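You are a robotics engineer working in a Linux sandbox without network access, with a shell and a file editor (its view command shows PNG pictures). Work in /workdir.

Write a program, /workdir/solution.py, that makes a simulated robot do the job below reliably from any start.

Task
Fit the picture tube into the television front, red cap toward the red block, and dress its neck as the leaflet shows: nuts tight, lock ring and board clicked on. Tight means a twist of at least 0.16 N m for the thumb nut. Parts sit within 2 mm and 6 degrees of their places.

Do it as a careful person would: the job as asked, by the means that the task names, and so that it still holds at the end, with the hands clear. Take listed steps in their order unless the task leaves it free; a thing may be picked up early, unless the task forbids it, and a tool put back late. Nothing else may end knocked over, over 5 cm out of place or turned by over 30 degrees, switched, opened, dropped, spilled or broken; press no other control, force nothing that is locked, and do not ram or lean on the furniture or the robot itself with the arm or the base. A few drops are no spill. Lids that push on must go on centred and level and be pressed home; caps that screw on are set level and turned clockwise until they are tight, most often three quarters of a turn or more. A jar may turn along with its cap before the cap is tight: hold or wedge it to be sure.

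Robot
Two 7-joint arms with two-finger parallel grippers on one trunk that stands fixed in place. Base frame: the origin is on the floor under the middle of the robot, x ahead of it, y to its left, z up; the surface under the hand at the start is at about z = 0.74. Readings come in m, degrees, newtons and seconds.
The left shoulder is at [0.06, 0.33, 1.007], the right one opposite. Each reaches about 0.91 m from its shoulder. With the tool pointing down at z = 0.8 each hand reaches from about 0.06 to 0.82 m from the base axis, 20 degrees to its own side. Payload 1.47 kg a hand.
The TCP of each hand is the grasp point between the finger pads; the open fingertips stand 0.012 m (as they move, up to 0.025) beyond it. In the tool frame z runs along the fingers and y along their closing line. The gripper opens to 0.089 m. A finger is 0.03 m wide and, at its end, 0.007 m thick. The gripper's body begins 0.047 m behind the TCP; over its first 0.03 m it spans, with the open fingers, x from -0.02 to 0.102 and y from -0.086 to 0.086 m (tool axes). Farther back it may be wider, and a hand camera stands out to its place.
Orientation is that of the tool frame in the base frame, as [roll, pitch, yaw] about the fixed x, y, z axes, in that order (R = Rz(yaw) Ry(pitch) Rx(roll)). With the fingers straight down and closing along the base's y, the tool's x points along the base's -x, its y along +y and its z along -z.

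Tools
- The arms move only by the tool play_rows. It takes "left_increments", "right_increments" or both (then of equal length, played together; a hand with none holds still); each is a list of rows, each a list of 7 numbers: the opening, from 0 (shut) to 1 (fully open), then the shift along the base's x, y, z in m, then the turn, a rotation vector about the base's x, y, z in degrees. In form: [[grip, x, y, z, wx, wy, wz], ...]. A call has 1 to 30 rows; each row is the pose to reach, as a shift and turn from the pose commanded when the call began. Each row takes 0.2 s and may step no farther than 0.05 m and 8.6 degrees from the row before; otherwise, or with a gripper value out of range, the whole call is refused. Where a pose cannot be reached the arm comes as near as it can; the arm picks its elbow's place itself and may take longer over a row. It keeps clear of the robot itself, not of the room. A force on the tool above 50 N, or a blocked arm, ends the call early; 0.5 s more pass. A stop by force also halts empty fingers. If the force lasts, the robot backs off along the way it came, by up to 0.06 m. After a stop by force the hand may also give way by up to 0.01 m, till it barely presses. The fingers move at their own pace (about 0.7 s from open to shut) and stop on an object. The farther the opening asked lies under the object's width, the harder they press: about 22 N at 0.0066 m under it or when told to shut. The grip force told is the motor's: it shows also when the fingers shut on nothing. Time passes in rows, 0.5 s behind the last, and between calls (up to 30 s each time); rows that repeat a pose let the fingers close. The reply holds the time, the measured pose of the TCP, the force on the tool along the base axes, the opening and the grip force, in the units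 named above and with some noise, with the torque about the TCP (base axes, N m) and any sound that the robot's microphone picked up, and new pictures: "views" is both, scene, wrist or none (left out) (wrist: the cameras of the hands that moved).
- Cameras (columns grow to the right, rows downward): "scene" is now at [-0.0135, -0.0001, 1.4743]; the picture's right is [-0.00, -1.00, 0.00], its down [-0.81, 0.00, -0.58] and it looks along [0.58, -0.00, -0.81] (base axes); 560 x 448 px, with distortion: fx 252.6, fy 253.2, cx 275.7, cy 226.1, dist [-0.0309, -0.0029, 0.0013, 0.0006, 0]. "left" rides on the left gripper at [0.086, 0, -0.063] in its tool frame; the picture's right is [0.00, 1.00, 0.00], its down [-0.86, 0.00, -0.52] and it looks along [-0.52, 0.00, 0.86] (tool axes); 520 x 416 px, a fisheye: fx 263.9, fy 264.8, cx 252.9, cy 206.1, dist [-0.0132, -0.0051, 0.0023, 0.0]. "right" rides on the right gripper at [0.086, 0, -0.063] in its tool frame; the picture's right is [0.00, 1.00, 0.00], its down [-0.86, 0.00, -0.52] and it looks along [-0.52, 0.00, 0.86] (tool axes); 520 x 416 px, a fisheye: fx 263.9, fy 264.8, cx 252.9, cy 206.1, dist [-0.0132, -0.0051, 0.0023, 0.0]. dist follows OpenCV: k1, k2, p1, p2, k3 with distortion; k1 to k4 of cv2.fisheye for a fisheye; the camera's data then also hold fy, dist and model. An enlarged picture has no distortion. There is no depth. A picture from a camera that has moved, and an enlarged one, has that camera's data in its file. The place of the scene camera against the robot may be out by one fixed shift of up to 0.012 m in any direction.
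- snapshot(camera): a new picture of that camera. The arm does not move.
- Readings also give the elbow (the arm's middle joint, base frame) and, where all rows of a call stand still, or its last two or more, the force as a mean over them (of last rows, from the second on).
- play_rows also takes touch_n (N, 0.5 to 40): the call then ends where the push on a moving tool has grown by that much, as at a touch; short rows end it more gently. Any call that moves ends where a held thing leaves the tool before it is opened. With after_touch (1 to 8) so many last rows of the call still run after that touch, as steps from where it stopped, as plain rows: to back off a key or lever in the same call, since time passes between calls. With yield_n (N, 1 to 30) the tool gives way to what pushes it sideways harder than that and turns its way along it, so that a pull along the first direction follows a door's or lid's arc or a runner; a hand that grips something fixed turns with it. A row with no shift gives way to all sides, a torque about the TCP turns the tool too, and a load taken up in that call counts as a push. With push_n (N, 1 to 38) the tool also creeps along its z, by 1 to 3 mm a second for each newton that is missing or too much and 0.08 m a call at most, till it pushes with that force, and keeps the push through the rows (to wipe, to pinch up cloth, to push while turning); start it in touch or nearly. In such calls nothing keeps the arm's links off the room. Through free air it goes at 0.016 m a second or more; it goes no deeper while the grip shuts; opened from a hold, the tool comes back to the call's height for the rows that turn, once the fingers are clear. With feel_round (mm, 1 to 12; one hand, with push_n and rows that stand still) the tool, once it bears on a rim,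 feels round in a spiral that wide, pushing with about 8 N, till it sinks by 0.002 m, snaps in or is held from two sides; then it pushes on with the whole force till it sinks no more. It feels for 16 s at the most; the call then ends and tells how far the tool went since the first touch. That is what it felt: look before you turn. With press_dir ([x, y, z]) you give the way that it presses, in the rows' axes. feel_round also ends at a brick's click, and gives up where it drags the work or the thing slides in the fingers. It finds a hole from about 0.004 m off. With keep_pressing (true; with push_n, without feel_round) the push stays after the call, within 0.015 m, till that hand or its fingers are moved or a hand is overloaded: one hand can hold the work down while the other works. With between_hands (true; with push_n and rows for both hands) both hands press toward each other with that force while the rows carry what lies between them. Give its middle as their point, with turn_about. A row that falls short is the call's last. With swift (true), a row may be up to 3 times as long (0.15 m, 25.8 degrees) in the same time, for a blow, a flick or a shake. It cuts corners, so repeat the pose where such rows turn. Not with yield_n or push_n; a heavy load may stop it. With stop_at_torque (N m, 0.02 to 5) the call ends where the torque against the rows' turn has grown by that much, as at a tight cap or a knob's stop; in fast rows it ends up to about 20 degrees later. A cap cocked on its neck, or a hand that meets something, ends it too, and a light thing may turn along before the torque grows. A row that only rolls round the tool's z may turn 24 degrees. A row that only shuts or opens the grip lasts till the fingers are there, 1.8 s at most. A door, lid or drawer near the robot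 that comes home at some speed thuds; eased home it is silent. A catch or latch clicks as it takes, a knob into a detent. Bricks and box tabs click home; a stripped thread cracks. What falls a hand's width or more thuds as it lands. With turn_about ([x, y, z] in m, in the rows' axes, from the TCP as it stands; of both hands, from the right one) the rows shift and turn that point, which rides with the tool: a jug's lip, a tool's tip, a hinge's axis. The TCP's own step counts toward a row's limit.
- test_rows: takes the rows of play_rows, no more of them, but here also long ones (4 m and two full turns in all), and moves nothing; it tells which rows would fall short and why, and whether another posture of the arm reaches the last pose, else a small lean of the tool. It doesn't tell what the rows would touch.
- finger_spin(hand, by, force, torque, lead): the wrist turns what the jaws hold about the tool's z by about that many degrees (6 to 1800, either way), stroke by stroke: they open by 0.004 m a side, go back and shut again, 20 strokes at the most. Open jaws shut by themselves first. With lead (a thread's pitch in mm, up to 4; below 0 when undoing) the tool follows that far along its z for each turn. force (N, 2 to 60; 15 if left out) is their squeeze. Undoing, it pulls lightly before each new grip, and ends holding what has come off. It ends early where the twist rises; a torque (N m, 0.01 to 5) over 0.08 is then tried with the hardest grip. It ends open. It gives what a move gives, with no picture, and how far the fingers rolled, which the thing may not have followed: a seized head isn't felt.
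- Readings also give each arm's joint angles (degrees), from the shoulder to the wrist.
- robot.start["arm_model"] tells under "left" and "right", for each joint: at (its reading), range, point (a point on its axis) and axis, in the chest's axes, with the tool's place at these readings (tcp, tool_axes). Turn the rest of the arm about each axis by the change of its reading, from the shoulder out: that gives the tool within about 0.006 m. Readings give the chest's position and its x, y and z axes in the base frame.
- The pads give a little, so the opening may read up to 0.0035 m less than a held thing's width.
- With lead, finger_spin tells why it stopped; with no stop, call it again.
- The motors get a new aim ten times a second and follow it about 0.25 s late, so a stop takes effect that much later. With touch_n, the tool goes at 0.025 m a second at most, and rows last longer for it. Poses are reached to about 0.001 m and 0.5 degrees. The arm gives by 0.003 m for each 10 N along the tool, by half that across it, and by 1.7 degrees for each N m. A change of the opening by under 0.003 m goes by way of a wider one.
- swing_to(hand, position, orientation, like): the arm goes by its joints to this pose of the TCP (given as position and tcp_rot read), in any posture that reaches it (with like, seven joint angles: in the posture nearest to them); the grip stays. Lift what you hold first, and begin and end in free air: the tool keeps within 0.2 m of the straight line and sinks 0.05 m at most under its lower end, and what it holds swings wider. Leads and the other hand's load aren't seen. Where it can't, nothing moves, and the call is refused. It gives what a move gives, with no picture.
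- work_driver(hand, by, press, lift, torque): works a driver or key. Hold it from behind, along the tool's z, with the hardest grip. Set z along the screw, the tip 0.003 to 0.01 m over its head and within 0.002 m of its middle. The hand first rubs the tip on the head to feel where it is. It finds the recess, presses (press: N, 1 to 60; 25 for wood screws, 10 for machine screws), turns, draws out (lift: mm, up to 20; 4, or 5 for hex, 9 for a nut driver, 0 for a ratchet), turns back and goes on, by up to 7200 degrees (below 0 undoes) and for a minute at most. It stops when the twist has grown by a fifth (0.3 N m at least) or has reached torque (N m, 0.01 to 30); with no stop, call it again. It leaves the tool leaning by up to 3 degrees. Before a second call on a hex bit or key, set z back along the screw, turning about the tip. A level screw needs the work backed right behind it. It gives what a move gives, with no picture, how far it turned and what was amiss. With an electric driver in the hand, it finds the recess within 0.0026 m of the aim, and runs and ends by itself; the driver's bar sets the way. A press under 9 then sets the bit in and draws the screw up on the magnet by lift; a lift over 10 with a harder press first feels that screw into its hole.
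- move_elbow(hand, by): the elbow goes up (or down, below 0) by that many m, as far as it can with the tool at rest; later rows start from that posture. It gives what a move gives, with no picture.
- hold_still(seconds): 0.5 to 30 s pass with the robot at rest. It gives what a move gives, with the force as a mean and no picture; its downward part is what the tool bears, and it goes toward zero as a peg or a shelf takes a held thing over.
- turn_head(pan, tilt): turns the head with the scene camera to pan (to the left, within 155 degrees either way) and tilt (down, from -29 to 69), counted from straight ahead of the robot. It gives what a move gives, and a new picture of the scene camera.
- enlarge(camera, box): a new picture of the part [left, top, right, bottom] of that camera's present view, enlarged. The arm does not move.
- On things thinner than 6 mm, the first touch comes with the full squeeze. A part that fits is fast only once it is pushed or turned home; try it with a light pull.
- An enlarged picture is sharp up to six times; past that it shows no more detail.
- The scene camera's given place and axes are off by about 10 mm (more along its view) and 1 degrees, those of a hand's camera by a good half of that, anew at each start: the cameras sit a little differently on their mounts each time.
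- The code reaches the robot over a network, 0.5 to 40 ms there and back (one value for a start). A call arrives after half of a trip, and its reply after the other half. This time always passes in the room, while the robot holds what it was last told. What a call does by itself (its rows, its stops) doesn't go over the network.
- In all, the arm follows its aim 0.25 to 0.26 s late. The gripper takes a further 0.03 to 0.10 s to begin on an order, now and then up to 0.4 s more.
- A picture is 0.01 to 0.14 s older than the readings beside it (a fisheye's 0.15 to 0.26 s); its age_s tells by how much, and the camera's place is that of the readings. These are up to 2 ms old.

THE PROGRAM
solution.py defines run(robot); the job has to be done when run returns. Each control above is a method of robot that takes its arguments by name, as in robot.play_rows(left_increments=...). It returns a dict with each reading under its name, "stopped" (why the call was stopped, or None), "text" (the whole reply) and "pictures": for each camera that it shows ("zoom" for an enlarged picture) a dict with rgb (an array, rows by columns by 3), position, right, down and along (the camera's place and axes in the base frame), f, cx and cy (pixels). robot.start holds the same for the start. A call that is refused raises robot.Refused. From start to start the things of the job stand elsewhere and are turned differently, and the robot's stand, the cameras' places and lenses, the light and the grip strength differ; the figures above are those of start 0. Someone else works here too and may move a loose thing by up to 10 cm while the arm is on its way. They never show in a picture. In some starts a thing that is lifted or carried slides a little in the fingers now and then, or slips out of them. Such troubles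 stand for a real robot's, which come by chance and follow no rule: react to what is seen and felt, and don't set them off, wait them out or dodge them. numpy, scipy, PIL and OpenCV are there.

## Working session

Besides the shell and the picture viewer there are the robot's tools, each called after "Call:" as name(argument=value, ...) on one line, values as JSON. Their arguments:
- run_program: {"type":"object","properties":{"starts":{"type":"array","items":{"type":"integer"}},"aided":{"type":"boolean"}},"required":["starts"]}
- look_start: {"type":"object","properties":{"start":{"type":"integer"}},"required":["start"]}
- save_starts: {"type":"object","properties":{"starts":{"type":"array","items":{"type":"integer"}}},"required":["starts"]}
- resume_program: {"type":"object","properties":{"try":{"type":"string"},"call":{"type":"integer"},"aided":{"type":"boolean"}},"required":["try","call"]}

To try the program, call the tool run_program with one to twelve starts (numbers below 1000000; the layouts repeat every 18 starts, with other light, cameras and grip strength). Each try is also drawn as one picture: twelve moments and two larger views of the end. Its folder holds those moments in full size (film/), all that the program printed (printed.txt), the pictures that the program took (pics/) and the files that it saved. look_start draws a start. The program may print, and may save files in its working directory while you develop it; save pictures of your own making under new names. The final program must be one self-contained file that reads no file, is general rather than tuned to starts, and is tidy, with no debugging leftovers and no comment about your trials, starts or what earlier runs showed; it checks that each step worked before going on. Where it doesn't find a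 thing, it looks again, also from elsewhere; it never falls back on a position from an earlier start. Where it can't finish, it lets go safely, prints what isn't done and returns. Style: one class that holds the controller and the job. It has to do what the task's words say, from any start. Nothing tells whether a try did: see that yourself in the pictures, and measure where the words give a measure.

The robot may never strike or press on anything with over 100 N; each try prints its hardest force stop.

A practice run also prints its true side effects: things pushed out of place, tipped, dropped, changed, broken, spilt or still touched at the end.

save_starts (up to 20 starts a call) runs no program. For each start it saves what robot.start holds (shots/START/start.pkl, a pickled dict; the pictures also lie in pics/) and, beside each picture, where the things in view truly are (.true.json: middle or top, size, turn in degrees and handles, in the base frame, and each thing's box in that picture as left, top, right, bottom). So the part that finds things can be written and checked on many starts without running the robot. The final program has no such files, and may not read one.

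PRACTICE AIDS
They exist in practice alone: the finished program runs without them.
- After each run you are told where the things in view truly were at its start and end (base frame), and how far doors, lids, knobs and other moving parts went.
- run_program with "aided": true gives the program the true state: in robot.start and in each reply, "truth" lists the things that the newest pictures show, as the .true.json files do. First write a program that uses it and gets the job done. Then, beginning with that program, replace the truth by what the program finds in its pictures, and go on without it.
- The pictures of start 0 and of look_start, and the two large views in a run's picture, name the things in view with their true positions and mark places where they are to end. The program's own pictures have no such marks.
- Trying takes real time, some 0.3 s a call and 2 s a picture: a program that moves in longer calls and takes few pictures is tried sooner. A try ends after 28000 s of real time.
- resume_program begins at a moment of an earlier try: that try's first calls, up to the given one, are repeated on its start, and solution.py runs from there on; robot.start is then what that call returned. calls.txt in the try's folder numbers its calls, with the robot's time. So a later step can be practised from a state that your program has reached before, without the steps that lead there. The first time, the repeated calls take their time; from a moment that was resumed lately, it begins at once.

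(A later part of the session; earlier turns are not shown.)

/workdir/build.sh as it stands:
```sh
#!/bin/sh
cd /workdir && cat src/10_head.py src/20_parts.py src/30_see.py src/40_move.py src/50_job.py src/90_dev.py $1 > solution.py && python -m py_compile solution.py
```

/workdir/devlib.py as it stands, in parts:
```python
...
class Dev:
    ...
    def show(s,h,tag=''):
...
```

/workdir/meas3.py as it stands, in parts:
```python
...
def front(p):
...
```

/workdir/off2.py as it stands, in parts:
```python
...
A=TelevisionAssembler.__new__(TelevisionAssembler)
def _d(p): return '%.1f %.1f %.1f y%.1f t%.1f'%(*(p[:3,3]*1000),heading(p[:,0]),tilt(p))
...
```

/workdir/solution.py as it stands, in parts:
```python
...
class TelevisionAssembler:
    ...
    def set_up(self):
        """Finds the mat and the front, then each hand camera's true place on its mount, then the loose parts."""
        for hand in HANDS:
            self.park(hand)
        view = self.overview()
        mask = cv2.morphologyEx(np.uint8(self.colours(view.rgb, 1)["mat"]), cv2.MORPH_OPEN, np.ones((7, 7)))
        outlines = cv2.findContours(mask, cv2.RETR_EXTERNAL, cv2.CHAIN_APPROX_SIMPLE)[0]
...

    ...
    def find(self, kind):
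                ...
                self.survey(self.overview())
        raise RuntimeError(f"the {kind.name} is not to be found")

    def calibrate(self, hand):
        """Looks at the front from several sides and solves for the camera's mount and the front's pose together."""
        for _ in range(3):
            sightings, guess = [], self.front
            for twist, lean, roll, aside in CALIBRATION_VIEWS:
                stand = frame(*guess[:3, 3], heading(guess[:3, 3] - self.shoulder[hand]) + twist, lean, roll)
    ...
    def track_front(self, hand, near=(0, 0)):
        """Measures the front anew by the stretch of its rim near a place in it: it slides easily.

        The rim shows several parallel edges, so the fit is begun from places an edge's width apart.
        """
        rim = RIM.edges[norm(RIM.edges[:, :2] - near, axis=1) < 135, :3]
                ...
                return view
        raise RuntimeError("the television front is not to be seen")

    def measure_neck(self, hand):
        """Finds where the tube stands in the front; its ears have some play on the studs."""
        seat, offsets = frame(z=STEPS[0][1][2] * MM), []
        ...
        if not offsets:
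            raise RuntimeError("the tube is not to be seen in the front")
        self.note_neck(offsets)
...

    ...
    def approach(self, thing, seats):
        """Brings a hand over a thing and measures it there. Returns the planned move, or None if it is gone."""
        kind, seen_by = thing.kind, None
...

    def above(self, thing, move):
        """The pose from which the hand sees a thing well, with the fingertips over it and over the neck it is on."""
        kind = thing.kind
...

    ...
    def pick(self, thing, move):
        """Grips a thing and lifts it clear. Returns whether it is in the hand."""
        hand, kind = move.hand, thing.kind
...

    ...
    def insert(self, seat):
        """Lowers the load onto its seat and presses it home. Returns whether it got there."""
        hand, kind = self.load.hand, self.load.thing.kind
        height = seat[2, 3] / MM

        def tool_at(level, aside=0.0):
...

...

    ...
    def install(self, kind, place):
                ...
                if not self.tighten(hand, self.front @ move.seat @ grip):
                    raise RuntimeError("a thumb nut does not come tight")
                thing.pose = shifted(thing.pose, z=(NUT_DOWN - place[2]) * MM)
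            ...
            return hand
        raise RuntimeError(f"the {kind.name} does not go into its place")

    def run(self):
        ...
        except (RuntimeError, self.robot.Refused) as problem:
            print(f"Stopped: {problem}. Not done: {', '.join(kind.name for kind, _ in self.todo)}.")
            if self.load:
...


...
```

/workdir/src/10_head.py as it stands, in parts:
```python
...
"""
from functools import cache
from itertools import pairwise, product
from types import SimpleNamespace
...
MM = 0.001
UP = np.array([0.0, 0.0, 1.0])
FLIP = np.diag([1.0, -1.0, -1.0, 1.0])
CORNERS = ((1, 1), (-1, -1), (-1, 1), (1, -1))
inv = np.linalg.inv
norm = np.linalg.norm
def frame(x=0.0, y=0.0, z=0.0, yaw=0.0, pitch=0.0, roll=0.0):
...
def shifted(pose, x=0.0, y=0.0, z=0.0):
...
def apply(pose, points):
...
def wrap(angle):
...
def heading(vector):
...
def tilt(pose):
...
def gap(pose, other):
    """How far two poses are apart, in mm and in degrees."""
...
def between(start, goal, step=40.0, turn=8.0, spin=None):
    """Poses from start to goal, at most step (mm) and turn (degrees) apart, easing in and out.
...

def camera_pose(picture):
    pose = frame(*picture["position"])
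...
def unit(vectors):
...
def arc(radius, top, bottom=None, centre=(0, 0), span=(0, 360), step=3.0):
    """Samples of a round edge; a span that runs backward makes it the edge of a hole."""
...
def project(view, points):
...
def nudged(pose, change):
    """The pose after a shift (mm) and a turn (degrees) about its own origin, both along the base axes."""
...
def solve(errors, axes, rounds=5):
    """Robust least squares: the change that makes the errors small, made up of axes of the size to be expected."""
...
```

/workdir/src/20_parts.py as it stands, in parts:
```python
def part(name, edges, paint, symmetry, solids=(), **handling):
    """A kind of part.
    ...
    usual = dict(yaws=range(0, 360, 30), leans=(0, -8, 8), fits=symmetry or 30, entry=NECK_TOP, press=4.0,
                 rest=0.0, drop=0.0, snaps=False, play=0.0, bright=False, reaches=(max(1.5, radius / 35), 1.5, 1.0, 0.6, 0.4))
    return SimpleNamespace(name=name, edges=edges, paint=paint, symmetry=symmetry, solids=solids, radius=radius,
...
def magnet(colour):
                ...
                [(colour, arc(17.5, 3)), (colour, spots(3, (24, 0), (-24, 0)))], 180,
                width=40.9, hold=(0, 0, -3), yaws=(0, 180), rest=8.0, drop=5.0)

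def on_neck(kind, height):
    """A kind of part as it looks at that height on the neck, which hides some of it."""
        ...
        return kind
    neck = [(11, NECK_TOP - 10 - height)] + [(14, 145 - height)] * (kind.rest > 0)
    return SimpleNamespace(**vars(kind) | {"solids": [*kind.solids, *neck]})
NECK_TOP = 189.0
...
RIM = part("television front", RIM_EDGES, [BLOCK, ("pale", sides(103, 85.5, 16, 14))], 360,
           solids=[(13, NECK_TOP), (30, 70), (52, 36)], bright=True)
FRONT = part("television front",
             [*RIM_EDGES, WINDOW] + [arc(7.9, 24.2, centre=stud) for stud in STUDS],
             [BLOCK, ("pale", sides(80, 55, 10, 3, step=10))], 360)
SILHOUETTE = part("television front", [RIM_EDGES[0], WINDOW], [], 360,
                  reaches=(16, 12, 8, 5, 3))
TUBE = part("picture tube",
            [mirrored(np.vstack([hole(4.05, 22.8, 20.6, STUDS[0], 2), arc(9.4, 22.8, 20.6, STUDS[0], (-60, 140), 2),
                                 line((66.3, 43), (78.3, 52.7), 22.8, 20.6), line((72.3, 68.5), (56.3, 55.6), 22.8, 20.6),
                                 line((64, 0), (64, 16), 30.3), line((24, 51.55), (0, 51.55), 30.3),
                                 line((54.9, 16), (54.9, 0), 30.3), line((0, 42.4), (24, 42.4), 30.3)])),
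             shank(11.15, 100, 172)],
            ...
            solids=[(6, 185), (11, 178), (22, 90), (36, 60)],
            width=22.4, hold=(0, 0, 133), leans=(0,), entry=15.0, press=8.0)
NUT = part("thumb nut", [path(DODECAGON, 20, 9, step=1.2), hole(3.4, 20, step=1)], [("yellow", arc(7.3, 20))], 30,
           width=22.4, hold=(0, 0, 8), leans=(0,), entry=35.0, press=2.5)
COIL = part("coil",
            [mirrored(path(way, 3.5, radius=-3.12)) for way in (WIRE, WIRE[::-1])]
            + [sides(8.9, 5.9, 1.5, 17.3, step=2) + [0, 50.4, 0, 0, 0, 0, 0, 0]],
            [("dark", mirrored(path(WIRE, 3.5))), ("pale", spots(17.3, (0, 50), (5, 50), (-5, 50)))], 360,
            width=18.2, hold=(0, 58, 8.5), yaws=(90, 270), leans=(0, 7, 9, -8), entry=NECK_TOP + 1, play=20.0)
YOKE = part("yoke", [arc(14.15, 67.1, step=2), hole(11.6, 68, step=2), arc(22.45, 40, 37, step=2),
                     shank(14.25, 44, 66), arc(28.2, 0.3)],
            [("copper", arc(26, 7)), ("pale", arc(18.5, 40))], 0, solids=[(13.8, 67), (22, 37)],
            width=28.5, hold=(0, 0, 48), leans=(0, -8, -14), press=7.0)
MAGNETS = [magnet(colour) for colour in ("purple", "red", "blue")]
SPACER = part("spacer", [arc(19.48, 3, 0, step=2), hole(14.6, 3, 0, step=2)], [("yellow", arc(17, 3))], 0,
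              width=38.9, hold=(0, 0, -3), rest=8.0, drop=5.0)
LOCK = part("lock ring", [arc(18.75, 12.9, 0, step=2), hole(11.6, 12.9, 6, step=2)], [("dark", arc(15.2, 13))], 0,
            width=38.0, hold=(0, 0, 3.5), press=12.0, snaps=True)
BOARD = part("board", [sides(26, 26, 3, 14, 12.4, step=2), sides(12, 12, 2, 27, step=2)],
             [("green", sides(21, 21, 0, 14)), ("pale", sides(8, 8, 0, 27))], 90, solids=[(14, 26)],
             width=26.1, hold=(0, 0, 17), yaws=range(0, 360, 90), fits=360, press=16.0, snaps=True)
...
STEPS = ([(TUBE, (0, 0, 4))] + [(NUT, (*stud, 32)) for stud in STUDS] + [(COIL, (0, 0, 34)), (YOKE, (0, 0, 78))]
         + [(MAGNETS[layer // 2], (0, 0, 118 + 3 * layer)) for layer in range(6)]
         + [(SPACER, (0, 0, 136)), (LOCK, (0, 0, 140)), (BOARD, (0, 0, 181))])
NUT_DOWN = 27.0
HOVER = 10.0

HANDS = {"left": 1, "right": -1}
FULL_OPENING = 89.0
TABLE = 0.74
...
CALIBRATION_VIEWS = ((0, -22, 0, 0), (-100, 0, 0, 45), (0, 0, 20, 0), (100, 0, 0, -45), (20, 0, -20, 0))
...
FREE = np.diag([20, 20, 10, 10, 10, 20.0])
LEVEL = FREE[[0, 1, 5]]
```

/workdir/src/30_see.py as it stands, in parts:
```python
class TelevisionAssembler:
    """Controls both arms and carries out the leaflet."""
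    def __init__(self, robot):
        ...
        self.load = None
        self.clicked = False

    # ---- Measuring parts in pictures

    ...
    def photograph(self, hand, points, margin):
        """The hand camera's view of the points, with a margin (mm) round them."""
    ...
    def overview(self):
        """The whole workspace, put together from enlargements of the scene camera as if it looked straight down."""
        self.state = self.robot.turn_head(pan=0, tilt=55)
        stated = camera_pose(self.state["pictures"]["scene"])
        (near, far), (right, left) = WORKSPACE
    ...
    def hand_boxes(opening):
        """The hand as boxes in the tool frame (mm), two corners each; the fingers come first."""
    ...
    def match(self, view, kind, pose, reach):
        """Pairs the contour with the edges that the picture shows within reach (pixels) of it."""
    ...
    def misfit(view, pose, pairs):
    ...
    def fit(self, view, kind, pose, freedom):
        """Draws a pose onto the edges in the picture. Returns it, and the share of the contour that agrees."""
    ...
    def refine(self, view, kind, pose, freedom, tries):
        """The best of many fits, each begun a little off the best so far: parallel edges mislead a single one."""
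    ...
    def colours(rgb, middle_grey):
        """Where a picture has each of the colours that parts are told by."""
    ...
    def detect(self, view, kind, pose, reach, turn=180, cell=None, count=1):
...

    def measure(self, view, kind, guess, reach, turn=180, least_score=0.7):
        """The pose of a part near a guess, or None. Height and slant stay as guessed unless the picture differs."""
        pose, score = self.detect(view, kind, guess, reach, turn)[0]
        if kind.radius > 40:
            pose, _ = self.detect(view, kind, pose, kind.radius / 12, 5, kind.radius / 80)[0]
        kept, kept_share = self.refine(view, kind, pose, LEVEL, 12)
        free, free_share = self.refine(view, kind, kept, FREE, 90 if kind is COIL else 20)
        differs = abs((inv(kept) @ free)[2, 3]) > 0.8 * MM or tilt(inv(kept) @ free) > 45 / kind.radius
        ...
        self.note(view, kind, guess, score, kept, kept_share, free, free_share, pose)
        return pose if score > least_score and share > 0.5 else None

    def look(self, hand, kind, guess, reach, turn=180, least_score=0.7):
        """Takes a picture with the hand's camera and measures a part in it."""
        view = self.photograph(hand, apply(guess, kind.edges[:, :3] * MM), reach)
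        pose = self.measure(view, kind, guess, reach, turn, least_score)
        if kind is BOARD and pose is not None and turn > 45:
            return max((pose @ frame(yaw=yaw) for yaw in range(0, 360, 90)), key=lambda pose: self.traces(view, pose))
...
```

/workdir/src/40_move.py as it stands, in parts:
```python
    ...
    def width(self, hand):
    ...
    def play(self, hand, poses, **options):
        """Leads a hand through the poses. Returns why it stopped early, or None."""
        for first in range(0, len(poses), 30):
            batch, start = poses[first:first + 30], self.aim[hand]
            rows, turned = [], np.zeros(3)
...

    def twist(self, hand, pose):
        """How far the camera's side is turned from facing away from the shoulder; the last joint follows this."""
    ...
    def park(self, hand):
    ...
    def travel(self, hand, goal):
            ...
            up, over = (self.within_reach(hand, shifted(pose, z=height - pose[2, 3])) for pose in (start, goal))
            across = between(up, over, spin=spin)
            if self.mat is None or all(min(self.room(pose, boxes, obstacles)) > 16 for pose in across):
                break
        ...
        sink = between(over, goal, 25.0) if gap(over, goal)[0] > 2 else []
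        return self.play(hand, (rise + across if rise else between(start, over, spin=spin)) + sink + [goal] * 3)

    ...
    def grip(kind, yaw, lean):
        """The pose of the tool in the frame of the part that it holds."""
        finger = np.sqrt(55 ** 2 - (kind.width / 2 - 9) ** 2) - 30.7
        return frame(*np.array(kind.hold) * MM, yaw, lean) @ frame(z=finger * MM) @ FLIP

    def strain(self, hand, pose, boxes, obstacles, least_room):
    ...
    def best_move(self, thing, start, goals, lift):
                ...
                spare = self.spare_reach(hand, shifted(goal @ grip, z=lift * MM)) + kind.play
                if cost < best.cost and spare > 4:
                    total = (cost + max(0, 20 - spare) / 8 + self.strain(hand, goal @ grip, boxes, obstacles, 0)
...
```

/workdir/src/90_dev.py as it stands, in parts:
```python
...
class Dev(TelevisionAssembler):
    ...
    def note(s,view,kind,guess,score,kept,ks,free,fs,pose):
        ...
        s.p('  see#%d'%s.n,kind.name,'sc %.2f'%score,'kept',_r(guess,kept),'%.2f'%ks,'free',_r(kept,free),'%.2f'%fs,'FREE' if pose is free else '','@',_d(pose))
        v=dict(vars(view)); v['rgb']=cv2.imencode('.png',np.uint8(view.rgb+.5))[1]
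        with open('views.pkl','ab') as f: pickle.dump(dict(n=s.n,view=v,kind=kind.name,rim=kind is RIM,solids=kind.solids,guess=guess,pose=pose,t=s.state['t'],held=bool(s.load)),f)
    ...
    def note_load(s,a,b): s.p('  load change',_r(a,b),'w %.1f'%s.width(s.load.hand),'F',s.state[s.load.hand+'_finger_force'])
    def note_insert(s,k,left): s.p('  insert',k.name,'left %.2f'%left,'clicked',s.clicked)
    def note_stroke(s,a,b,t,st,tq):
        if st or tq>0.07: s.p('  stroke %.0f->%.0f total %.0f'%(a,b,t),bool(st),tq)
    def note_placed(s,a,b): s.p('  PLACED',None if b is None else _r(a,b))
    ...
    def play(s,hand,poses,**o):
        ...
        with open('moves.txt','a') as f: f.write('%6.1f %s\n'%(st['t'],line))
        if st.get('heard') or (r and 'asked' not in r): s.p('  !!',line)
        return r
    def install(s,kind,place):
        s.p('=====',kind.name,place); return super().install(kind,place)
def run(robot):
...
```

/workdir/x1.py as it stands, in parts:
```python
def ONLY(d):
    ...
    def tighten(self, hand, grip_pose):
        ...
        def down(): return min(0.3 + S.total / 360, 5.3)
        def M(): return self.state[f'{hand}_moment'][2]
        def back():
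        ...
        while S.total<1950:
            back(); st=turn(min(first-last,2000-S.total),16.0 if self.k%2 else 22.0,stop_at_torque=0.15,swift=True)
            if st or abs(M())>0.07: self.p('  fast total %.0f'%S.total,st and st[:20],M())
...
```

```bash
cd /workdir; cp -r src src_018b; python - <<'EOF'
import re
def sub(f,a,b,n=1):
    s=open(f).read(); assert s.count(a)>=1,(f,a); open(f,'w').write(s.replace(a,b) if n==0 else s.replace(a,b,n))
P='src/20_parts.py'
sub(P,'rest=0.0, drop=0.0, snaps=False, play=0.0, bright=False, reaches=(max(1.5, radius / 35), 1.5, 1.0, 0.6, 0.4))',
      'rest=0.0, snaps=False, play=0.0, bright=False, reaches=(max(1.5, radius / 35), 1.5, 1.0, 0.6, 0.4))')
sub(P,'hold=(0, 0, -3), yaws=(0, 180), rest=8.0, drop=5.0)','hold=(0, 0, -2.5), yaws=(0, 180), rest=8.0)')
sub(P,'hold=(0, 0, -3), rest=8.0, drop=5.0)','hold=(0, 0, -2.5), rest=8.0)')
sub(P,'entry=15.0, press=8.0','entry=24.0, press=8.0')
sub(P,'play=20.0','play=26.0')
sub(P,'(BOARD, (0, 0, 181))','(BOARD, (0, 0, 180))')
sub(P,'NUT_DOWN = 27.0\n','''SLEEVE_TOP = 145.0
FREE_RUN = 2090.0  # degrees that a thumb nut turns with hardly any twist
''')
sub(P,'(14, 145 - height)','(14, SLEEVE_TOP - height)')
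S='src/30_see.py'
sub(S,'''    def measure(self, view, kind, guess, reach, turn=180, least_score=0.7):
        """The pose of a part near a guess, or None. Height and slant stay as guessed unless the picture differs."""
        pose, score = self.detect(view, kind, guess, reach, turn)[0]
        if kind.radius > 40:
            pose, _ = self.detect(view, kind, pose, kind.radius / 12, 5, kind.radius / 80)[0]
        kept, kept_share = self.refine(view, kind, pose, LEVEL, 12)
''','''    def measure(self, view, kind, guess, expected):
        """The pose of a part near a guess, or None. Height and slant stay as guessed unless the picture differs.

        Where the part is expected, as in the fingers or in its seat, a poorer view of it will do.
        """
        pose, score = self.detect(view, kind, guess, *((9, 15) if expected else (28, 180)))[0]
        if kind.radius > 40:
            pose, _ = self.detect(view, kind, pose, kind.radius / 12, 5, kind.radius / 80)[0]
        kept, kept_share = self.refine(view, kind, pose, LEVEL, 12)
        if expected:
            unmoved = self.fit(view, kind, guess, LEVEL)
            kept, kept_share = unmoved if unmoved[1] > kept_share - 0.03 else (kept, kept_share)
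''')
sub(S,'return pose if score > least_score and share > 0.5 else None','return pose if (share > 0.42 if expected else score > 0.7 and share > 0.5) else None')
sub(S,'''    def look(self, hand, kind, guess, reach, turn=180, least_score=0.7):
        """Takes a picture with the hand's camera and measures a part in it."""
        view = self.photograph(hand, apply(guess, kind.edges[:, :3] * MM), reach)
        pose = self.measure(view, kind, guess, reach, turn, least_score)
        if kind is BOARD and pose is not None and turn > 45:''','''    def look(self, hand, kind, guess, expected=False):
        """Takes a picture with the hand's camera and measures a part in it."""
        view = self.photograph(hand, apply(guess, kind.edges[:, :3] * MM), 9 if expected else 28)
        pose = self.measure(view, kind, guess, expected)
        if kind is BOARD and pose is not None and not expected:''')
sub(S,'''        self.clicked = False
''','''        self.clicked = False
        self.searches = 0
''')
sub(S,'''        self.state = self.robot.turn_head(pan=0, tilt=55)
''','''        for hand in HANDS:
            self.park(hand)
        self.state = self.robot.turn_head(pan=0, tilt=55)
''')
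M='src/40_move.py'
sub(M,'''        for first in range(0, len(poses), 30):
''','''        longest = np.array([49, 8.5]) * (3 if options.get("swift") else 1)
        poses = [pose for start, goal in pairwise([self.aim[hand], *poses])
                 for pose in ([goal] if all(gap(start, goal) < longest) else between(start, goal))]
        for first in range(0, len(poses), 30):
''')
sub(M,'''    def twist(self, hand, pose):''','''    def rise(self, hand, height, step):
        """Lifts the tool to that height: straight up at first, then inward as far as the arm's reach demands."""
        start = self.aim[hand]
        lift = max(0.0, height - start[2, 3])
        middle, top = (self.within_reach(hand, shifted(start, z=share * lift), 5) for share in (0.6, 1.0))
        self.play(hand, between(start, middle, step)[:-1] + between(middle, top, step) + [top] * 2)

    def twist(self, hand, pose):''')
sub(M,'''            across = between(up, over, spin=spin)
''','''            across = [self.within_reach(hand, pose) for pose in between(up, over, spin=spin)]
''')
sub(M,'''        return self.play(hand, (rise + across if rise else between(start, over, spin=spin)) + sink + [goal] * 3)''',
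'''        return self.play(hand, rise + across + sink + [goal] * 3)''')
sub(M,'''        finger = np.sqrt(55 ** 2 - (kind.width / 2 - 9) ** 2) - 30.7
        return frame(*np.array(kind.hold) * MM, yaw, lean) @ frame(z=finger * MM) @ FLIP
''','''        return frame(*np.array(kind.hold) * MM, yaw, lean) @ frame(z=finger_length(kind.width) * MM) @ FLIP

    @staticmethod
    def fingertips(pose, kind):
        """The height of the lowest corner of the fingertips when they are shut on a part."""
        corners = [(15 * x, (kind.width / 2 + 7) * y, finger_length(kind.width)) for x, y in CORNERS]
        return apply(pose, np.array(corners) * MM)[:, 2].min()
''')
sub(M,'if cost < best.cost and spare > 4:','if cost < best.cost and spare > 5:')
sub('src/10_head.py','''def camera_pose(picture):''','''def finger_length(opening):
    """How far (mm) the fingertips stand beyond the TCP; they swing on an arc."""
    return np.sqrt(55 ** 2 - (opening / 2 - 9) ** 2) - 30.7


def camera_pose(picture):''')
D='src/90_dev.py'
sub(D,"cv2.imencode('.png',np.uint8(view.rgb+.5))[1]","cv2.imencode('.jpg',np.uint8(view.rgb+.5),[cv2.IMWRITE_JPEG_QUALITY,95,cv2.IMWRITE_JPEG_SAMPLING_FACTOR,cv2.IMWRITE_JPEG_SAMPLING_FACTOR_444])[1]")
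EOF
cat > src/50_job.py <<'EOF'

    # ---- Finding the things

    def set_up(self):
        """Finds the mat, the front and the loose parts, then each hand camera's true place on its mount."""
        for _ in range(4):
            view = self.overview()
            self.mat = self.outline_mat(view)
            fronts = [] if self.mat is None else self.search([self.whole_mat(view)], FRONT, 1)
            if not fronts:
                continue
            self.front = seen = fronts[0].pose
            self.survey([self.whole_mat(view)])
            if self.calibrate("right"):
                shift = (self.front - seen)[:3, 3]
                self.scene_shift += shift
                self.mat += shift[:2]
                for thing in self.loose:
                    thing.pose = shifted(thing.pose, *shift)
                if self.calibrate("left"):
                    return
        raise RuntimeError("the cameras give no clear view of the television front on its mat")

    def outline_mat(self, view):
        """The four corners of the mat, or None."""
        mask = cv2.morphologyEx(np.uint8(self.colours(view.rgb, 1)["mat"]), cv2.MORPH_OPEN, np.ones((7, 7)))
        outlines = cv2.findContours(mask, cv2.RETR_EXTERNAL, cv2.CHAIN_APPROX_SIMPLE)[0]
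        if not outlines:
            return None
        pixels = cv2.boxPoints(cv2.minAreaRect(max(outlines, key=cv2.contourArea)))
        rays = np.c_[pixels - view.centre, np.full(4, view.focal)] * (view.pose[2, 3] - TABLE) / view.focal
        return apply(view.pose, rays)[:, :2]

    def whole_mat(self, view):
        """An area to search: a view, the middle of what it shows, and how far (mm) that extends."""
        return view, self.mat.mean(0), np.ptp(self.mat, axis=0) / 2 / MM + 120

    def sweep(self):
        """Looks over the mat and its surroundings with the hands' cameras. Returns the areas seen."""
        (near, right), (far, left) = self.mat.min(0), self.mat.max(0)
        areas = []
        for y, x in product(np.linspace(right + 0.04, left - 0.04, 5), (near + 0.06, far - 0.06)):
            hand = "left" if y > 0 else "right"
            middle = np.array([x, y, self.front[2, 3]])
            self.opening[hand] = FULL_OPENING
            self.go(hand, self.within_reach(hand, frame(*middle + 0.28 * UP, heading(middle - self.shoulder[hand])) @ FLIP))
            areas.append((self.photograph(hand, middle, 170), middle[:2], 150))
        return areas

    def search(self, areas, kind, count):
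        """Up to count loose parts of a kind that the areas show."""
        hits, things = [], []
        for view, middle, reach in areas:
            level = frame(*middle, self.front[2, 3] + kind.rest * MM)
            taken = [project(view, (self.front @ seat)[:3, 3]) for fitted, seat in self.fitted if fitted is kind]
            hits += [(pose, score) for pose, score in self.detect(view, kind, level, reach, count=count + len(taken))
                     if all(norm(project(view, pose[:3, 3]) - pixel) > 15 for pixel in taken)]
        self.note_search(view, kind, sorted(hits, key=lambda hit: -hit[1]))
        for pose, score in sorted(hits, key=lambda hit: -hit[1]):
            if score > 0.9 and all(gap(pose, thing.pose)[0] > 1.5 * kind.radius for thing in things):
                things.append(SimpleNamespace(kind=kind, pose=pose))
        return things[:count]

    def survey(self, areas):
        kinds = [kind for kind, _ in self.todo]
        self.loose = [thing for kind in {kind.name: kind for kind in kinds}.values()
                      for thing in self.search(areas, kind, sum(other is kind for other in kinds))]

    def find(self, kind):
        """A loose part of that kind. If none is known, the scene camera and the hands' cameras search by turns."""
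        while not any(thing.kind is kind for thing in self.loose):
            if self.searches == 4:
                raise RuntimeError(f"the {kind.name} is not to be found")
            self.survey(self.sweep() if self.searches % 2 else [self.whole_mat(self.overview())])
            self.searches += 1
        return next(thing for thing in self.loose if thing.kind is kind)

    def forget(self, thing):
        self.loose = [other for other in self.loose if other is not thing]

    def calibrate(self, hand):
        """Looks at the front from several sides and solves for the camera's mount and the front's pose together.

        Returns whether the views agree.
        """
        sightings, guess = [], self.front
        for twist, lean, roll, aside in CALIBRATION_VIEWS:
            stand = frame(*guess[:3, 3], heading(guess[:3, 3] - self.shoulder[hand]) + twist, lean, roll)
            self.go(hand, self.within_reach(hand, stand @ frame(0, aside * MM, 0.24) @ FLIP, 20))
            self.play(hand, [self.aim[hand]] * 2)
            reach = 15 if sightings else 45
            view = self.photograph(hand, apply(guess, FRONT.edges[:, :3] * MM), reach)
            greens = 3 * np.maximum(view.rgb[..., [1, 1, 1]] - view.rgb[..., :1], 0)
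            pose = self.detect(view, FRONT, guess, reach + 15)[0][0]
            pose = self.fit(SimpleNamespace(**vars(view) | {"rgb": greens}), SILHOUETTE, pose, FREE)[0]
            pose, share = self.fit(view, FRONT, pose, FREE)
            self.note(view, FRONT, guess, 0, pose, share, pose, share, pose)
            if share > 0.75:
                sightings.append((view, self.match(view, FRONT, pose, 2)))
                guess = frame(*pose[:3, 3], heading(pose[:, 0]))
        if len(sightings) < len(CALIBRATION_VIEWS) - 1:
            return False

        def mounted(change):
            return nudged(self.mount[hand], change[:6])

        def errors(change):
            return 3 * np.concatenate([
                self.misfit(view, view.pose @ inv(view.tool @ mounted(change)) @ nudged(guess, change[6:]), pairs)
                for view, pairs in sightings])

        change = solve(errors, np.diag([10, 10, 10, 1, 1, 1, 20, 20, 10, 0, 0, 5.0]), 15)
        self.note_calibration(hand, change, errors(change) / 3, nudged(guess, change[6:]))
        if np.mean(np.abs(errors(change)) < 3) < 0.85:
            return False
        self.mount[hand], self.front = mounted(change), nudged(guess, change[6:])
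        return True

    def track_front(self, hand, near=(0, 0)):
        """Measures the front anew by the stretch of its rim near a place in it: it slides easily.

        The rim shows several parallel edges, so the fit is begun from places an edge's width apart.
        """
        rim = RIM.edges[norm(RIM.edges[:, :2] - near, axis=1) < 135, :3]
        for reach, turn, least_share, lift in ((12, 8, 0.66, 0), (110, 45, 0.55, 0), (110, 45, 0.5, 0.07)):
            if lift:
                self.rise(hand, self.aim[hand][2, 3] + lift, 10.0)
            view = self.photograph(hand, apply(self.front, rim * MM), reach)
            starts = [self.front, self.detect(view, RIM, self.front, reach, turn, max(1.6, reach / 40))[0][0]]
            fits = [self.fit(view, RIM, start @ frame(x * MM, y * MM), LEVEL)
                    for start in starts for x, y in product((-2.5, 0, 2.5), repeat=2)]
            pose, share = max(fits, key=lambda fit: fit[1] - min(0.1, 0.02 * gap(fit[0], self.front)[0]))
            self.note(view, RIM, self.front, 0, pose, share, pose, share, pose)
            if share > least_share:
                self.front = self.fit(view, RIM, pose, LEVEL)[0]
                return view
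        raise RuntimeError("the television front is not to be seen")

    def measure_neck(self, hand):
        """Finds where the tube stands in the front; its ears have some play on the studs."""
        seat, offsets = self.fitted[0][1], []
        for twist in (-45, 45):
            yaw = heading(self.front[:3, 3] - self.shoulder[hand]) + twist
            self.go(hand, self.within_reach(hand, frame(*self.front[:3, 3] + 0.235 * UP, yaw) @ FLIP))
            view = self.track_front(hand)
            tube, share = self.fit(view, TUBE, self.front @ seat, LEVEL)
            offsets += [(inv(self.front @ seat) @ tube)[:3, 3] / MM] if share > 0.4 else []
        if not offsets:
            raise RuntimeError("the tube is not to be seen in the front")
        self.note_neck(offsets)
        self.neck = np.mean(offsets, axis=0)

    # ---- Handling a part

    def in_front(self, pose):
        return all(np.abs((inv(self.front) @ pose)[:2, 3]) < [0.105, 0.0875])

    def clear_height(self, pose):
        """How high (m) fingertips or a load must be to pass over the neck, if the pose is that of a part on it."""
        around_neck = self.fitted and norm(pose[:2, 3] - self.front[:2, 3]) < 0.05
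        return self.front[2, 3] + (NECK_TOP + 12) * MM if around_neck else 0.0

    def above(self, thing, hand, grip):
        """The pose from which the hand sees a thing well, with the fingertips over it and over the neck it is on."""
        kind = thing.kind
        top = max(thing.pose[2, 3] + (kind.height + 25) * MM, self.clear_height(thing.pose))
        return self.within_reach(hand, shifted(thing.pose @ grip, z=top - thing.pose[2, 3] - kind.hold[2] * MM))

    def approach(self, thing, seats):
        """Brings a hand over a thing and measures it there. Returns the planned move, or None if it is gone."""
        seen_by = None
        for _ in range(4):
            move = self.plan(thing, seats)
            above = self.above(thing, move.hand, move.grip)
            distance, angle = gap(self.aim[move.hand], above)
            if seen_by == move.hand and distance < 22 and angle < 25:
                return move
            self.opening[move.hand] = thing.kind.width + 16
            self.go(move.hand, above)
            pose = self.look(move.hand, thing.kind, thing.pose)
            if pose is None:
                self.forget(thing)
                return None
            thing.pose, seen_by, self.searches = pose, move.hand, 0
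        return None

    def holds(self, hand, kind):
        return -4 < self.width(hand) - kind.width < 2.5

    def pick(self, thing, move):
        """Grips a thing and lifts it clear. Returns whether it is in the hand."""
        hand, kind, foot = move.hand, thing.kind, thing.pose[2, 3]
        goal, above = thing.pose @ move.grip, self.above(thing, hand, move.grip)
        ground = foot if self.in_front(thing.pose) else min(foot, self.front[2, 3])
        goal = shifted(goal, z=max(0.0, ground + 0.6 * MM - self.fingertips(goal, kind)))
        over = shifted(goal, z=(kind.height - kind.hold[2] + 1) * MM)
        self.move(hand, above)
        if not self.move(hand, shifted(over, z=3 * MM), 5.0, rest=1, touch_n=8.0):
            self.descend(hand, [over, goal], 4.0)
        if gap(self.tool(hand), goal)[0] < 2.5:
            self.set_grip(hand, 0)
            if kind.rest:
                # The finger that touches first tips a flat ring; once it is centred, both touch together.
                self.set_grip(hand, kind.width + 5)
                self.set_grip(hand, 0)
            if self.holds(hand, kind):
                self.load = SimpleNamespace(hand=hand, thing=thing, pose=inv(move.grip))
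                self.load.pose[[0, 2], 3] = (inv(self.tool(hand)) @ thing.pose)[[0, 2], 3]
                self.rise(hand, goal[2, 3] + max(0.035, self.clear_height(thing.pose) - foot), 6.0)
                if self.holds(hand, kind):
                    return True
        self.release(hand, kind, above[2, 3])
        return False

    def release(self, hand, kind, height):
        self.load = None
        self.set_grip(hand, kind.width + 16)
        self.rise(hand, height, 12.0)

    def check_load(self):
        """Measures how the part sits in the fingers. Returns whether it is there, and not too far askew."""
        hand, kind = self.load.hand, self.load.thing.kind
        tool = self.tool(hand)
        pose = self.look(hand, kind, tool @ self.load.pose, expected=True) if self.holds(hand, kind) else None
        if pose is None:
            return False
        self.note_load(self.load.pose, inv(tool) @ pose)
        self.load.pose = inv(tool) @ pose
        return tilt(self.load.pose) < max(np.abs(kind.leans)) + 7

    def set_down(self, spot):
        """Puts the load down at the spot, or else at a free one near it."""
        hand, thing, grip = self.load.hand, self.load.thing, inv(self.load.pose)
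        kind = thing.kind
        boxes, obstacles = self.hand_boxes(kind.width + 16), self.obstacles(thing)
        others = (free @ frame(yaw=yaw) for free in self.free_spots(thing, spot[:2, 3]) for yaw in range(0, 360, kind.fits))
        spots = (each for each in chain([spot] * (not self.in_front(spot)), others)
                 if self.strain(hand, each @ grip, boxes, obstacles, 0 if each is spot else 10) < np.inf)
        for each in islice(spots, 4):
            if not self.holds(hand, kind):
                break
            if not self.travel(hand, self.within_reach(hand, shifted(each @ grip, z=0.025), 5)):
                self.descend(hand, [shifted(each @ grip, z=0.012), shifted(each @ grip, z=-0.004)], 3.0)
                if self.holds(hand, kind):
                    thing.pose = shifted(each, *(self.tool(hand) @ self.load.pose - each)[:2, 3])
                    self.release(hand, kind, self.above(thing, hand, grip)[2, 3])
                    return
        if self.holds(hand, kind):
            raise RuntimeError(f"there is no room to put the {kind.name} down")
        self.forget(thing)
        self.release(hand, kind, self.aim[hand][2, 3])

    def resists_pull(self, hand):
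        """Whether the load holds fast against a light pull."""
        pressed = self.aim[hand]
        self.move(hand, shifted(pressed, z=(2.5 + 0.3 * self.state[f"{hand}_force"][2]) * MM), 1.0, rest=3)
        return self.state[f"{hand}_force"][2] < -3.5

    def insert(self, seat):
        """Lowers the load onto its seat and presses it home. Returns whether it got there.

        A flat ring stays just high enough for the fingertips to clear the one below; it slides the rest.
        """
        hand, kind = self.load.hand, self.load.thing.kind
        height, dodge = seat[2, 3] / MM, np.zeros(2)

        def tool_at(level, aside=0.0):
            pose = self.front @ shifted(seat, 0, aside * MM, (level - height) * MM) @ inv(self.load.pose)
            return shifted(pose, *dodge * MM)

        def hover(clearance=HOVER):
            return self.within_reach(hand, tool_at(kind.entry + clearance), 5)

        for _ in range(6):
            if gap(self.aim[hand], hover())[0] > 8:
                self.travel(hand, hover())
            if not self.check_load():
                return False
            self.track_front(hand, seat[:2, 3] / MM)
            if gap(self.aim[hand], hover())[0] > 8:
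                continue
            if self.move(hand, hover(), 4.0) or self.move(hand, hover(3), 2.5, rest=2):
                continue
            way = [tool_at(140, -1.5), tool_at(height + 12, -1.5)] if kind is COIL else [tool_at(kind.entry + 1.5)]
            clear = height + 1.7 + ((self.front @ seat)[2, 3] - self.fingertips(tool_at(height), kind)) / MM
            end = np.clip(clear, height, SLEEVE_TOP - 2) if kind.rest else height
            self.clicked = False
            self.descend(hand, way + [tool_at(end if kind.rest else end - 2 - 0.35 * kind.press)], kind.press)
            short = (self.tool(hand)[2, 3] - tool_at(end)[2, 3]) / MM
            self.note_insert(kind, short, end - height)
            if not self.holds(hand, kind):
                return False
            if (self.clicked or short < 2 and self.resists_pull(hand)) if kind.snaps else short < 1.5:
                return True
            dodge = dodge / 2 + (2.0 if kind is COIL else 0.6) * unit(np.array(self.state[f"{hand}_force"][:2]))
            self.rise(hand, hover()[2, 3], 5.0)
        return False

    def tighten(self, hand, seat):
        """Runs a nut down its stud in long strokes, then goes on in short steps until the twist is there."""
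        boxes, obstacles = self.hand_boxes(NUT.width + 10), self.obstacles()
        square = frame(*(self.front @ seat)[:3, 3], heading(self.tool(hand)[:, 0])) @ self.grip(NUT, 0, 0)

        def turned(angle, down):
            return shifted(square @ frame(yaw=-angle), z=-down * MM)

        def last_free(way):
            angle = 0
            while (abs(self.twist(hand, square) + angle + way) < 155
                   and self.room(turned(angle + way, 5), boxes, obstacles)[0] > 5):
                angle += way
            return angle

        first, last = last_free(15), last_free(-15)
        angle, room_to_turn, total, snug, excess = 0.0, 0.0, 0.0, False, 0.0
        while excess < 0.07:
            if room_to_turn < 10:
                down = min(0.3 + total / 360, 5.3)
                self.opening[hand] = NUT.width + 10
                back = between(self.aim[hand], turned(first, down), 2.0, 22.0, first - angle)
                self.play(hand, [self.aim[hand], *back], swift=True)
                self.set_grip(hand, 0)
                angle, room_to_turn = first, first - last
            if total > FREE_RUN + 900 or room_to_turn < 10 or not self.holds(hand, NUT):
                raise RuntimeError("a thumb nut does not come tight")
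            span = 9.0 if snug else min(room_to_turn, FREE_RUN - total)
            stroke = between(turned(angle, down), turned(angle - span, down), turn=9.0 if snug else 22.0, spin=-span)
            stopped = self.play(hand, stroke, **{} if snug else {"swift": True, "stop_at_torque": 0.15})
            if stopped:
                span = span / 2 - wrap(heading(self.tool(hand)[:, 0]) - heading(turned(angle - span / 2, 0)[:, 0]))
            angle, room_to_turn, total = angle - span, 0 if stopped else room_to_turn - span, total + max(span, 1)
            twist = self.state[f"{hand}_moment"][2]
            self.note_stroke(first - last, total, stopped, twist, snug)
            snug = total > FREE_RUN - 5 or twist > 0.12
            excess += max(0.0, twist - 0.18)
        if total < FREE_RUN / 2:
            raise RuntimeError("a thumb nut binds before it is down")

    def misplaced(self, hand, kind, seat, tolerance):
        """The pose of a part that is off its seat by more than that share of what is allowed, or else None.

        What seems off is looked at again from another side.
        """
        for again in (False, True):
            if again:
                around = self.front @ frame(yaw=-np.copysign(40, self.twist(hand, self.aim[hand]))) @ inv(self.front)
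                self.travel(hand, self.within_reach(hand, around @ self.aim[hand]))
                self.track_front(hand)
            pose = self.look(hand, on_neck(kind, seat[2, 3] / MM), self.front @ seat, expected=True)
            self.note_placed(self.front @ seat, pose)
            if pose is not None and all(gap(pose, self.front @ seat) < tolerance * np.array([2.0, 6.0])):
                return None
        return pose

    def install(self, kind, place):
        """Brings one part of a kind to its place in the front and checks that it sits there. Returns the hand used."""
        seat = frame(*np.add(place, self.neck) * MM)
        seats = [seat @ frame(yaw=yaw) for yaw in range(0, 360, kind.fits)]
        tolerance = 0.75
        for _ in range(12):
            thing = self.find(kind)
            move = self.approach(thing, seats)
            if move is None or not self.pick(thing, move):
                continue
            if kind is COIL:
                self.check_load()
            if move.seat is None or not self.insert(move.seat):
                self.set_down(move.goal if move.seat is None else thing.pose)
                continue
            thing.pose = self.front @ move.seat
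            height = self.above(thing, move.hand, inv(self.load.pose))[2, 3]
            self.load = None
            try:
                if kind is NUT:
                    self.forget(thing)
                    self.tighten(move.hand, move.seat)
            finally:
                self.release(move.hand, kind, height)
            thing.pose = None if kind is NUT or kind.snaps else self.misplaced(move.hand, kind, move.seat, tolerance)
            if thing.pose is None:
                self.forget(thing)
                self.fitted.append((kind, move.seat))
                return move.hand
            tolerance = min(1.0, tolerance + 0.125)
        raise RuntimeError(f"the {kind.name} does not go into its place")

    def run(self):
        try:
            self.set_up()
            while self.todo:
                kind, place = self.todo[0]
                hand = self.install(kind, place)
                self.todo.pop(0)
                if kind is NUT and self.todo[0][0] is not NUT:
                    self.measure_neck(hand)
        except (RuntimeError, self.robot.Refused) as problem:
            print(f"Stopped: {problem}. Not done: {', '.join(kind.name for kind, _ in self.todo)}.")
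            if self.load:
                with suppress(RuntimeError, self.robot.Refused):
                    self.set_down(self.load.thing.pose)
        for hand in HANDS:
            self.park(hand)


def run(robot):
    TelevisionAssembler(robot).run()
EOF
python - <<'EOF'
def sub(f,a,b):
    s=open(f).read(); assert a in s,(f,a); open(f,'w').write(s.replace(a,b,1))
sub('/workdir/src/10_head.py','from functools import cache\nfrom itertools import pairwise, product','from contextlib import suppress\nfrom functools import cache\nfrom itertools import chain, islice, pairwise, product')
D='/workdir/src/90_dev.py'
sub(D,"def note_insert(s,k,left): s.p('  insert',k.name,'left %.2f'%left,'clicked',s.clicked)","def note_insert(s,k,left,drop): s.p('  insert',k.name,'left %.2f'%left,'drop %.1f'%drop,'clicked',s.clicked,'F',s.state[s.load.hand+'_force'])")
sub(D,"""    def note_stroke(s,a,b,t,st,tq):
        if st or tq>0.07: s.p('  stroke %.0f->%.0f total %.0f'%(a,b,t),bool(st),tq)""","""    def note_stroke(s,span,t,st,tq,snug):
        if st or snug or tq>0.07: s.trace.append('%.0f:%.2f%s'%(t,tq,'S' if st else ''))
        s.span=span
    def tighten(s,hand,seat):
        s.trace=[]; s.span=0
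        try: super().tighten(hand,seat)
        finally: s.p('  tighten span %.0f'%s.span,' '.join(s.trace))
    def release(s,hand,kind,height):
        super().release(hand,kind,height); s.last=hand""")
sub(D,"s.p('=====',kind.name,place); return super().install(kind,place)","""s.p('=====',kind.name,place); h=super().install(kind,place)
        if kind.snaps or kind is NUT:
            g=shifted(s.front@s.fitted[-1][1],z=-0.005*(kind is NUT)); s.note_placed(g,s.look(h,on_neck(kind,place[2]),g,True))
        return h""")
sub(D,"        if st.get('heard') or (r and 'asked' not in r): s.p('  !!',line)","        if st.get('heard') or (r and 'asked' not in r): s.p('  !!',line,r or '',[l for l in st['text'].split(chr(10)) if 'reach' in l])")
EOF
./build.sh && echo ok
```

```text
ok
```

```bash
cd /workdir; cat t5.py; ls runs/015_start0 runs/016_start3 shots/10 shots/10/pics; ls runs/*/top* runs/*/*.jpg 2>/dev/null | head -40; python -c "
import json
d=json.load(open('shots/10/pics/000_scene.true.json'))
print(type(d)); print(json.dumps(d)[:900])"
```

```text
from off2 import *
from off2 import _d,_r
A.note=lambda view,kind,guess,score,kept,ks,free,fs,pose: print('sc %.2f'%score,'%.2f %.2f'%(ks,fs),'F' if pose is free else ' ',_d(pose),end=' | ')
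for run,ids in (('018_start31',(39,40,42,46)),('018_start21',(33,34,35,36,37,39,41,43,45)),('018_start22',(35,36,37,38,39,41)),('017_start3',(43,44,45,47))):
  V=views(run)
  for i in ids:
    d=V[i]; print(run[4:],i,'H' if d.held else ' ',end=' ')
    for b in (False,True):
        COIL.bright=b; t=time.time()
        A.measure(d.view,COIL,d.guess,*((9,12) if d.held else (28,180)))
    print('%.1f'%(time.time()-t))
runs/015_start0:
calls.txt
film.png
log.pkl
printed.txt
solution.py

runs/016_start3:
calls.txt
film.png
moves.txt
printed.txt
solution.py
top_13.jpg
views.pkl

shots/10:
pics
start.pkl

shots/10/pics:
000_left.json
000_left.png
000_left.true.json
000_right.json
000_right.png
000_right.true.json
000_scene.json
000_scene.png
000_scene.true.json
runs/016_start3/top_13.jpg
runs/016_start3/top_13.jpg
runs/017_start3/top_13.jpg
runs/017_start3/top_13.jpg
runs/017_start3/top_88.jpg
runs/017_start3/top_88.jpg
runs/018_start18/top_14.jpg
runs/018_start18/top_14.jpg
runs/018_start21/top_13.jpg
runs/018_start21/top_13.jpg
runs/018_start21/top_972.jpg
runs/018_start21/top_972.jpg
runs/018_start22/top_15.jpg
runs/018_start22/top_15.jpg
runs/018_start26/top_13.jpg
runs/018_start26/top_13.jpg
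runs/018_start28/top_13.jpg
runs/018_start28/top_13.jpg
runs/018_start31/top_1003.jpg
runs/018_start31/top_1003.jpg
runs/018_start31/top_1031.jpg
runs/018_start31/top_1031.jpg
runs/018_start31/top_1063.jpg
runs/018_start31/top_1063.jpg
runs/018_start31/top_1092.jpg
runs/018_start31/top_1092.jpg
runs/018_start31/top_1118.jpg
runs/018_start31/top_1118.jpg
runs/018_start31/top_1150.jpg
runs/018_start31/top_1150.jpg
runs/018_start31/top_13.jpg
runs/018_start31/top_13.jpg
runs/018_start31/top_660.jpg
runs/018_start31/top_660.jpg
<class 'dict'>
{"time_s": 0.0, "things": [{"name": "television front", "centre": [0.615, 0.065, 0.764], "size": [0.21, 0.175, 0.035], "yaw": -90.0, "tilt": 0, "foot_top_z": [0.747, 0.782], "box": [243, 215, 310, 262]}, {"name": "picture tube", "centre": [0.635, 0.325, 0.839], "size": [0.183, 0.151, 0.185], "yaw": -90.0, "tilt": 0, "foot_top_z": [0.747, 0.932], "box": [171, 185, 225, 243]}, {"name": "degaussing coil", "centre": [0.77, -0.288, 0.754], "size": [0.13, 0.109, 0.019], "yaw": 115.0, "tilt": 5, "foot_top_z": [0.737, 0.771], "box": [358, 204, 397, 225]}, {"name": "deflection yoke", "centre": [0.684, -0.1, 0.781], "size": [0.057, 0.057, 0.068], "yaw": 124.0, "tilt": 0, "foot_top_z": [0.747, 0.815], "box": [318, 211, 335, 234]}, {"name": "purple magnet ring", "centre": [0.49, -0.19, 0.756], "size": [0.055, 0.041, 0.003], "yaw": 0.0, "tilt": 0, "foot_top_z": [0.755, 0.758], "box": [351, 268, 365, 
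```

```bash
cd /workdir; cat > t8.py <<'EOF'
from off2 import *
from off2 import _d,_r
import json,glob
A.shoulder={h:np.array([.06,.33*s,1.007]) for h,s in HANDS.items()}
NAMES={'picture tube':TUBE,'degaussing coil':COIL,'deflection yoke':YOKE,'purple magnet ring':MAGNETS[0],'red magnet ring':MAGNETS[1],'blue magnet ring':MAGNETS[2],'spacer ring':SPACER,'thumb nut':NUT,'lock ring':LOCK}
def layout(n):
    T=json.load(open(f'shots/{n}/pics/000_scene.true.json'))['things']
    A.loose=[];A.fitted=[];A.load=None
    for t in T:
        x,y,_=t['centre']
        if t['name']=='television front': A.front=frame(x,y,.747,t['yaw'])
        elif t['name'] in NAMES:
            k=NAMES[t['name']]; p=frame(x,y,.747+k.rest*MM,t['yaw'])
            if k is COIL: p=p@frame(0,-.002)
            A.loose.append(SimpleNamespace(kind=k,pose=p))
    tube=[t for t in A.loose if t.kind is TUBE][0].pose[:2,3]
    rings=np.array([t.pose[:2,3] for t in A.loose if t.kind.rest])
    x0,y0=rings[:,0].min()-0.075,rings[:,1].min()-0.04
    A.mat=np.array([[x0,y0],[x0+.36,y0],[x0+.36,y0+.92],[x0,y0+.92]])
    A.loose.append(SimpleNamespace(kind=BOARD,pose=frame(tube[0]-.04,tube[1]+.14,.747)))
    A.aim={h:frame(0.3, 0.47 * s, TABLE + 0.33) @ FLIP for h,s in HANDS.items()}
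if __name__=='__main__':
  for n in range(18):
    layout(n); out=[]
    for kind,place in STEPS:
        th=[t for t in A.loose if t.kind is kind]
        if not th: out.append('?'+kind.name[:4]); continue
        th=th[0]; seat=frame(*np.array(place)*MM); seats=[seat@frame(yaw=y) for y in range(0,360,kind.fits)]
        try:
            s=kind.name[:4]
            for _ in range(3):
                m=A.plan(th,seats); A.aim[m.hand]=m.goal@m.grip
                s+=' %s%.1f'%(m.hand[0],m.cost)+('/%d'%round(tilt(m.grip)) if tilt(m.grip)>1 else '')
                if m.seat is not None: break
                th.pose=m.goal; s+='>'
            if m.cost>3 or '>' in s: out.append(s)
            A.fitted.append((kind,m.seat))
        except RuntimeError as e: out.append('FAIL '+s)
        A.forget(th)
    print(n,_d(A.front),' | '.join(out))
EOF
python t8.py
```

```text
Still running in the background as job /tmp/bash_jobs.1000/51018919c4a9 (pid 1545).
```

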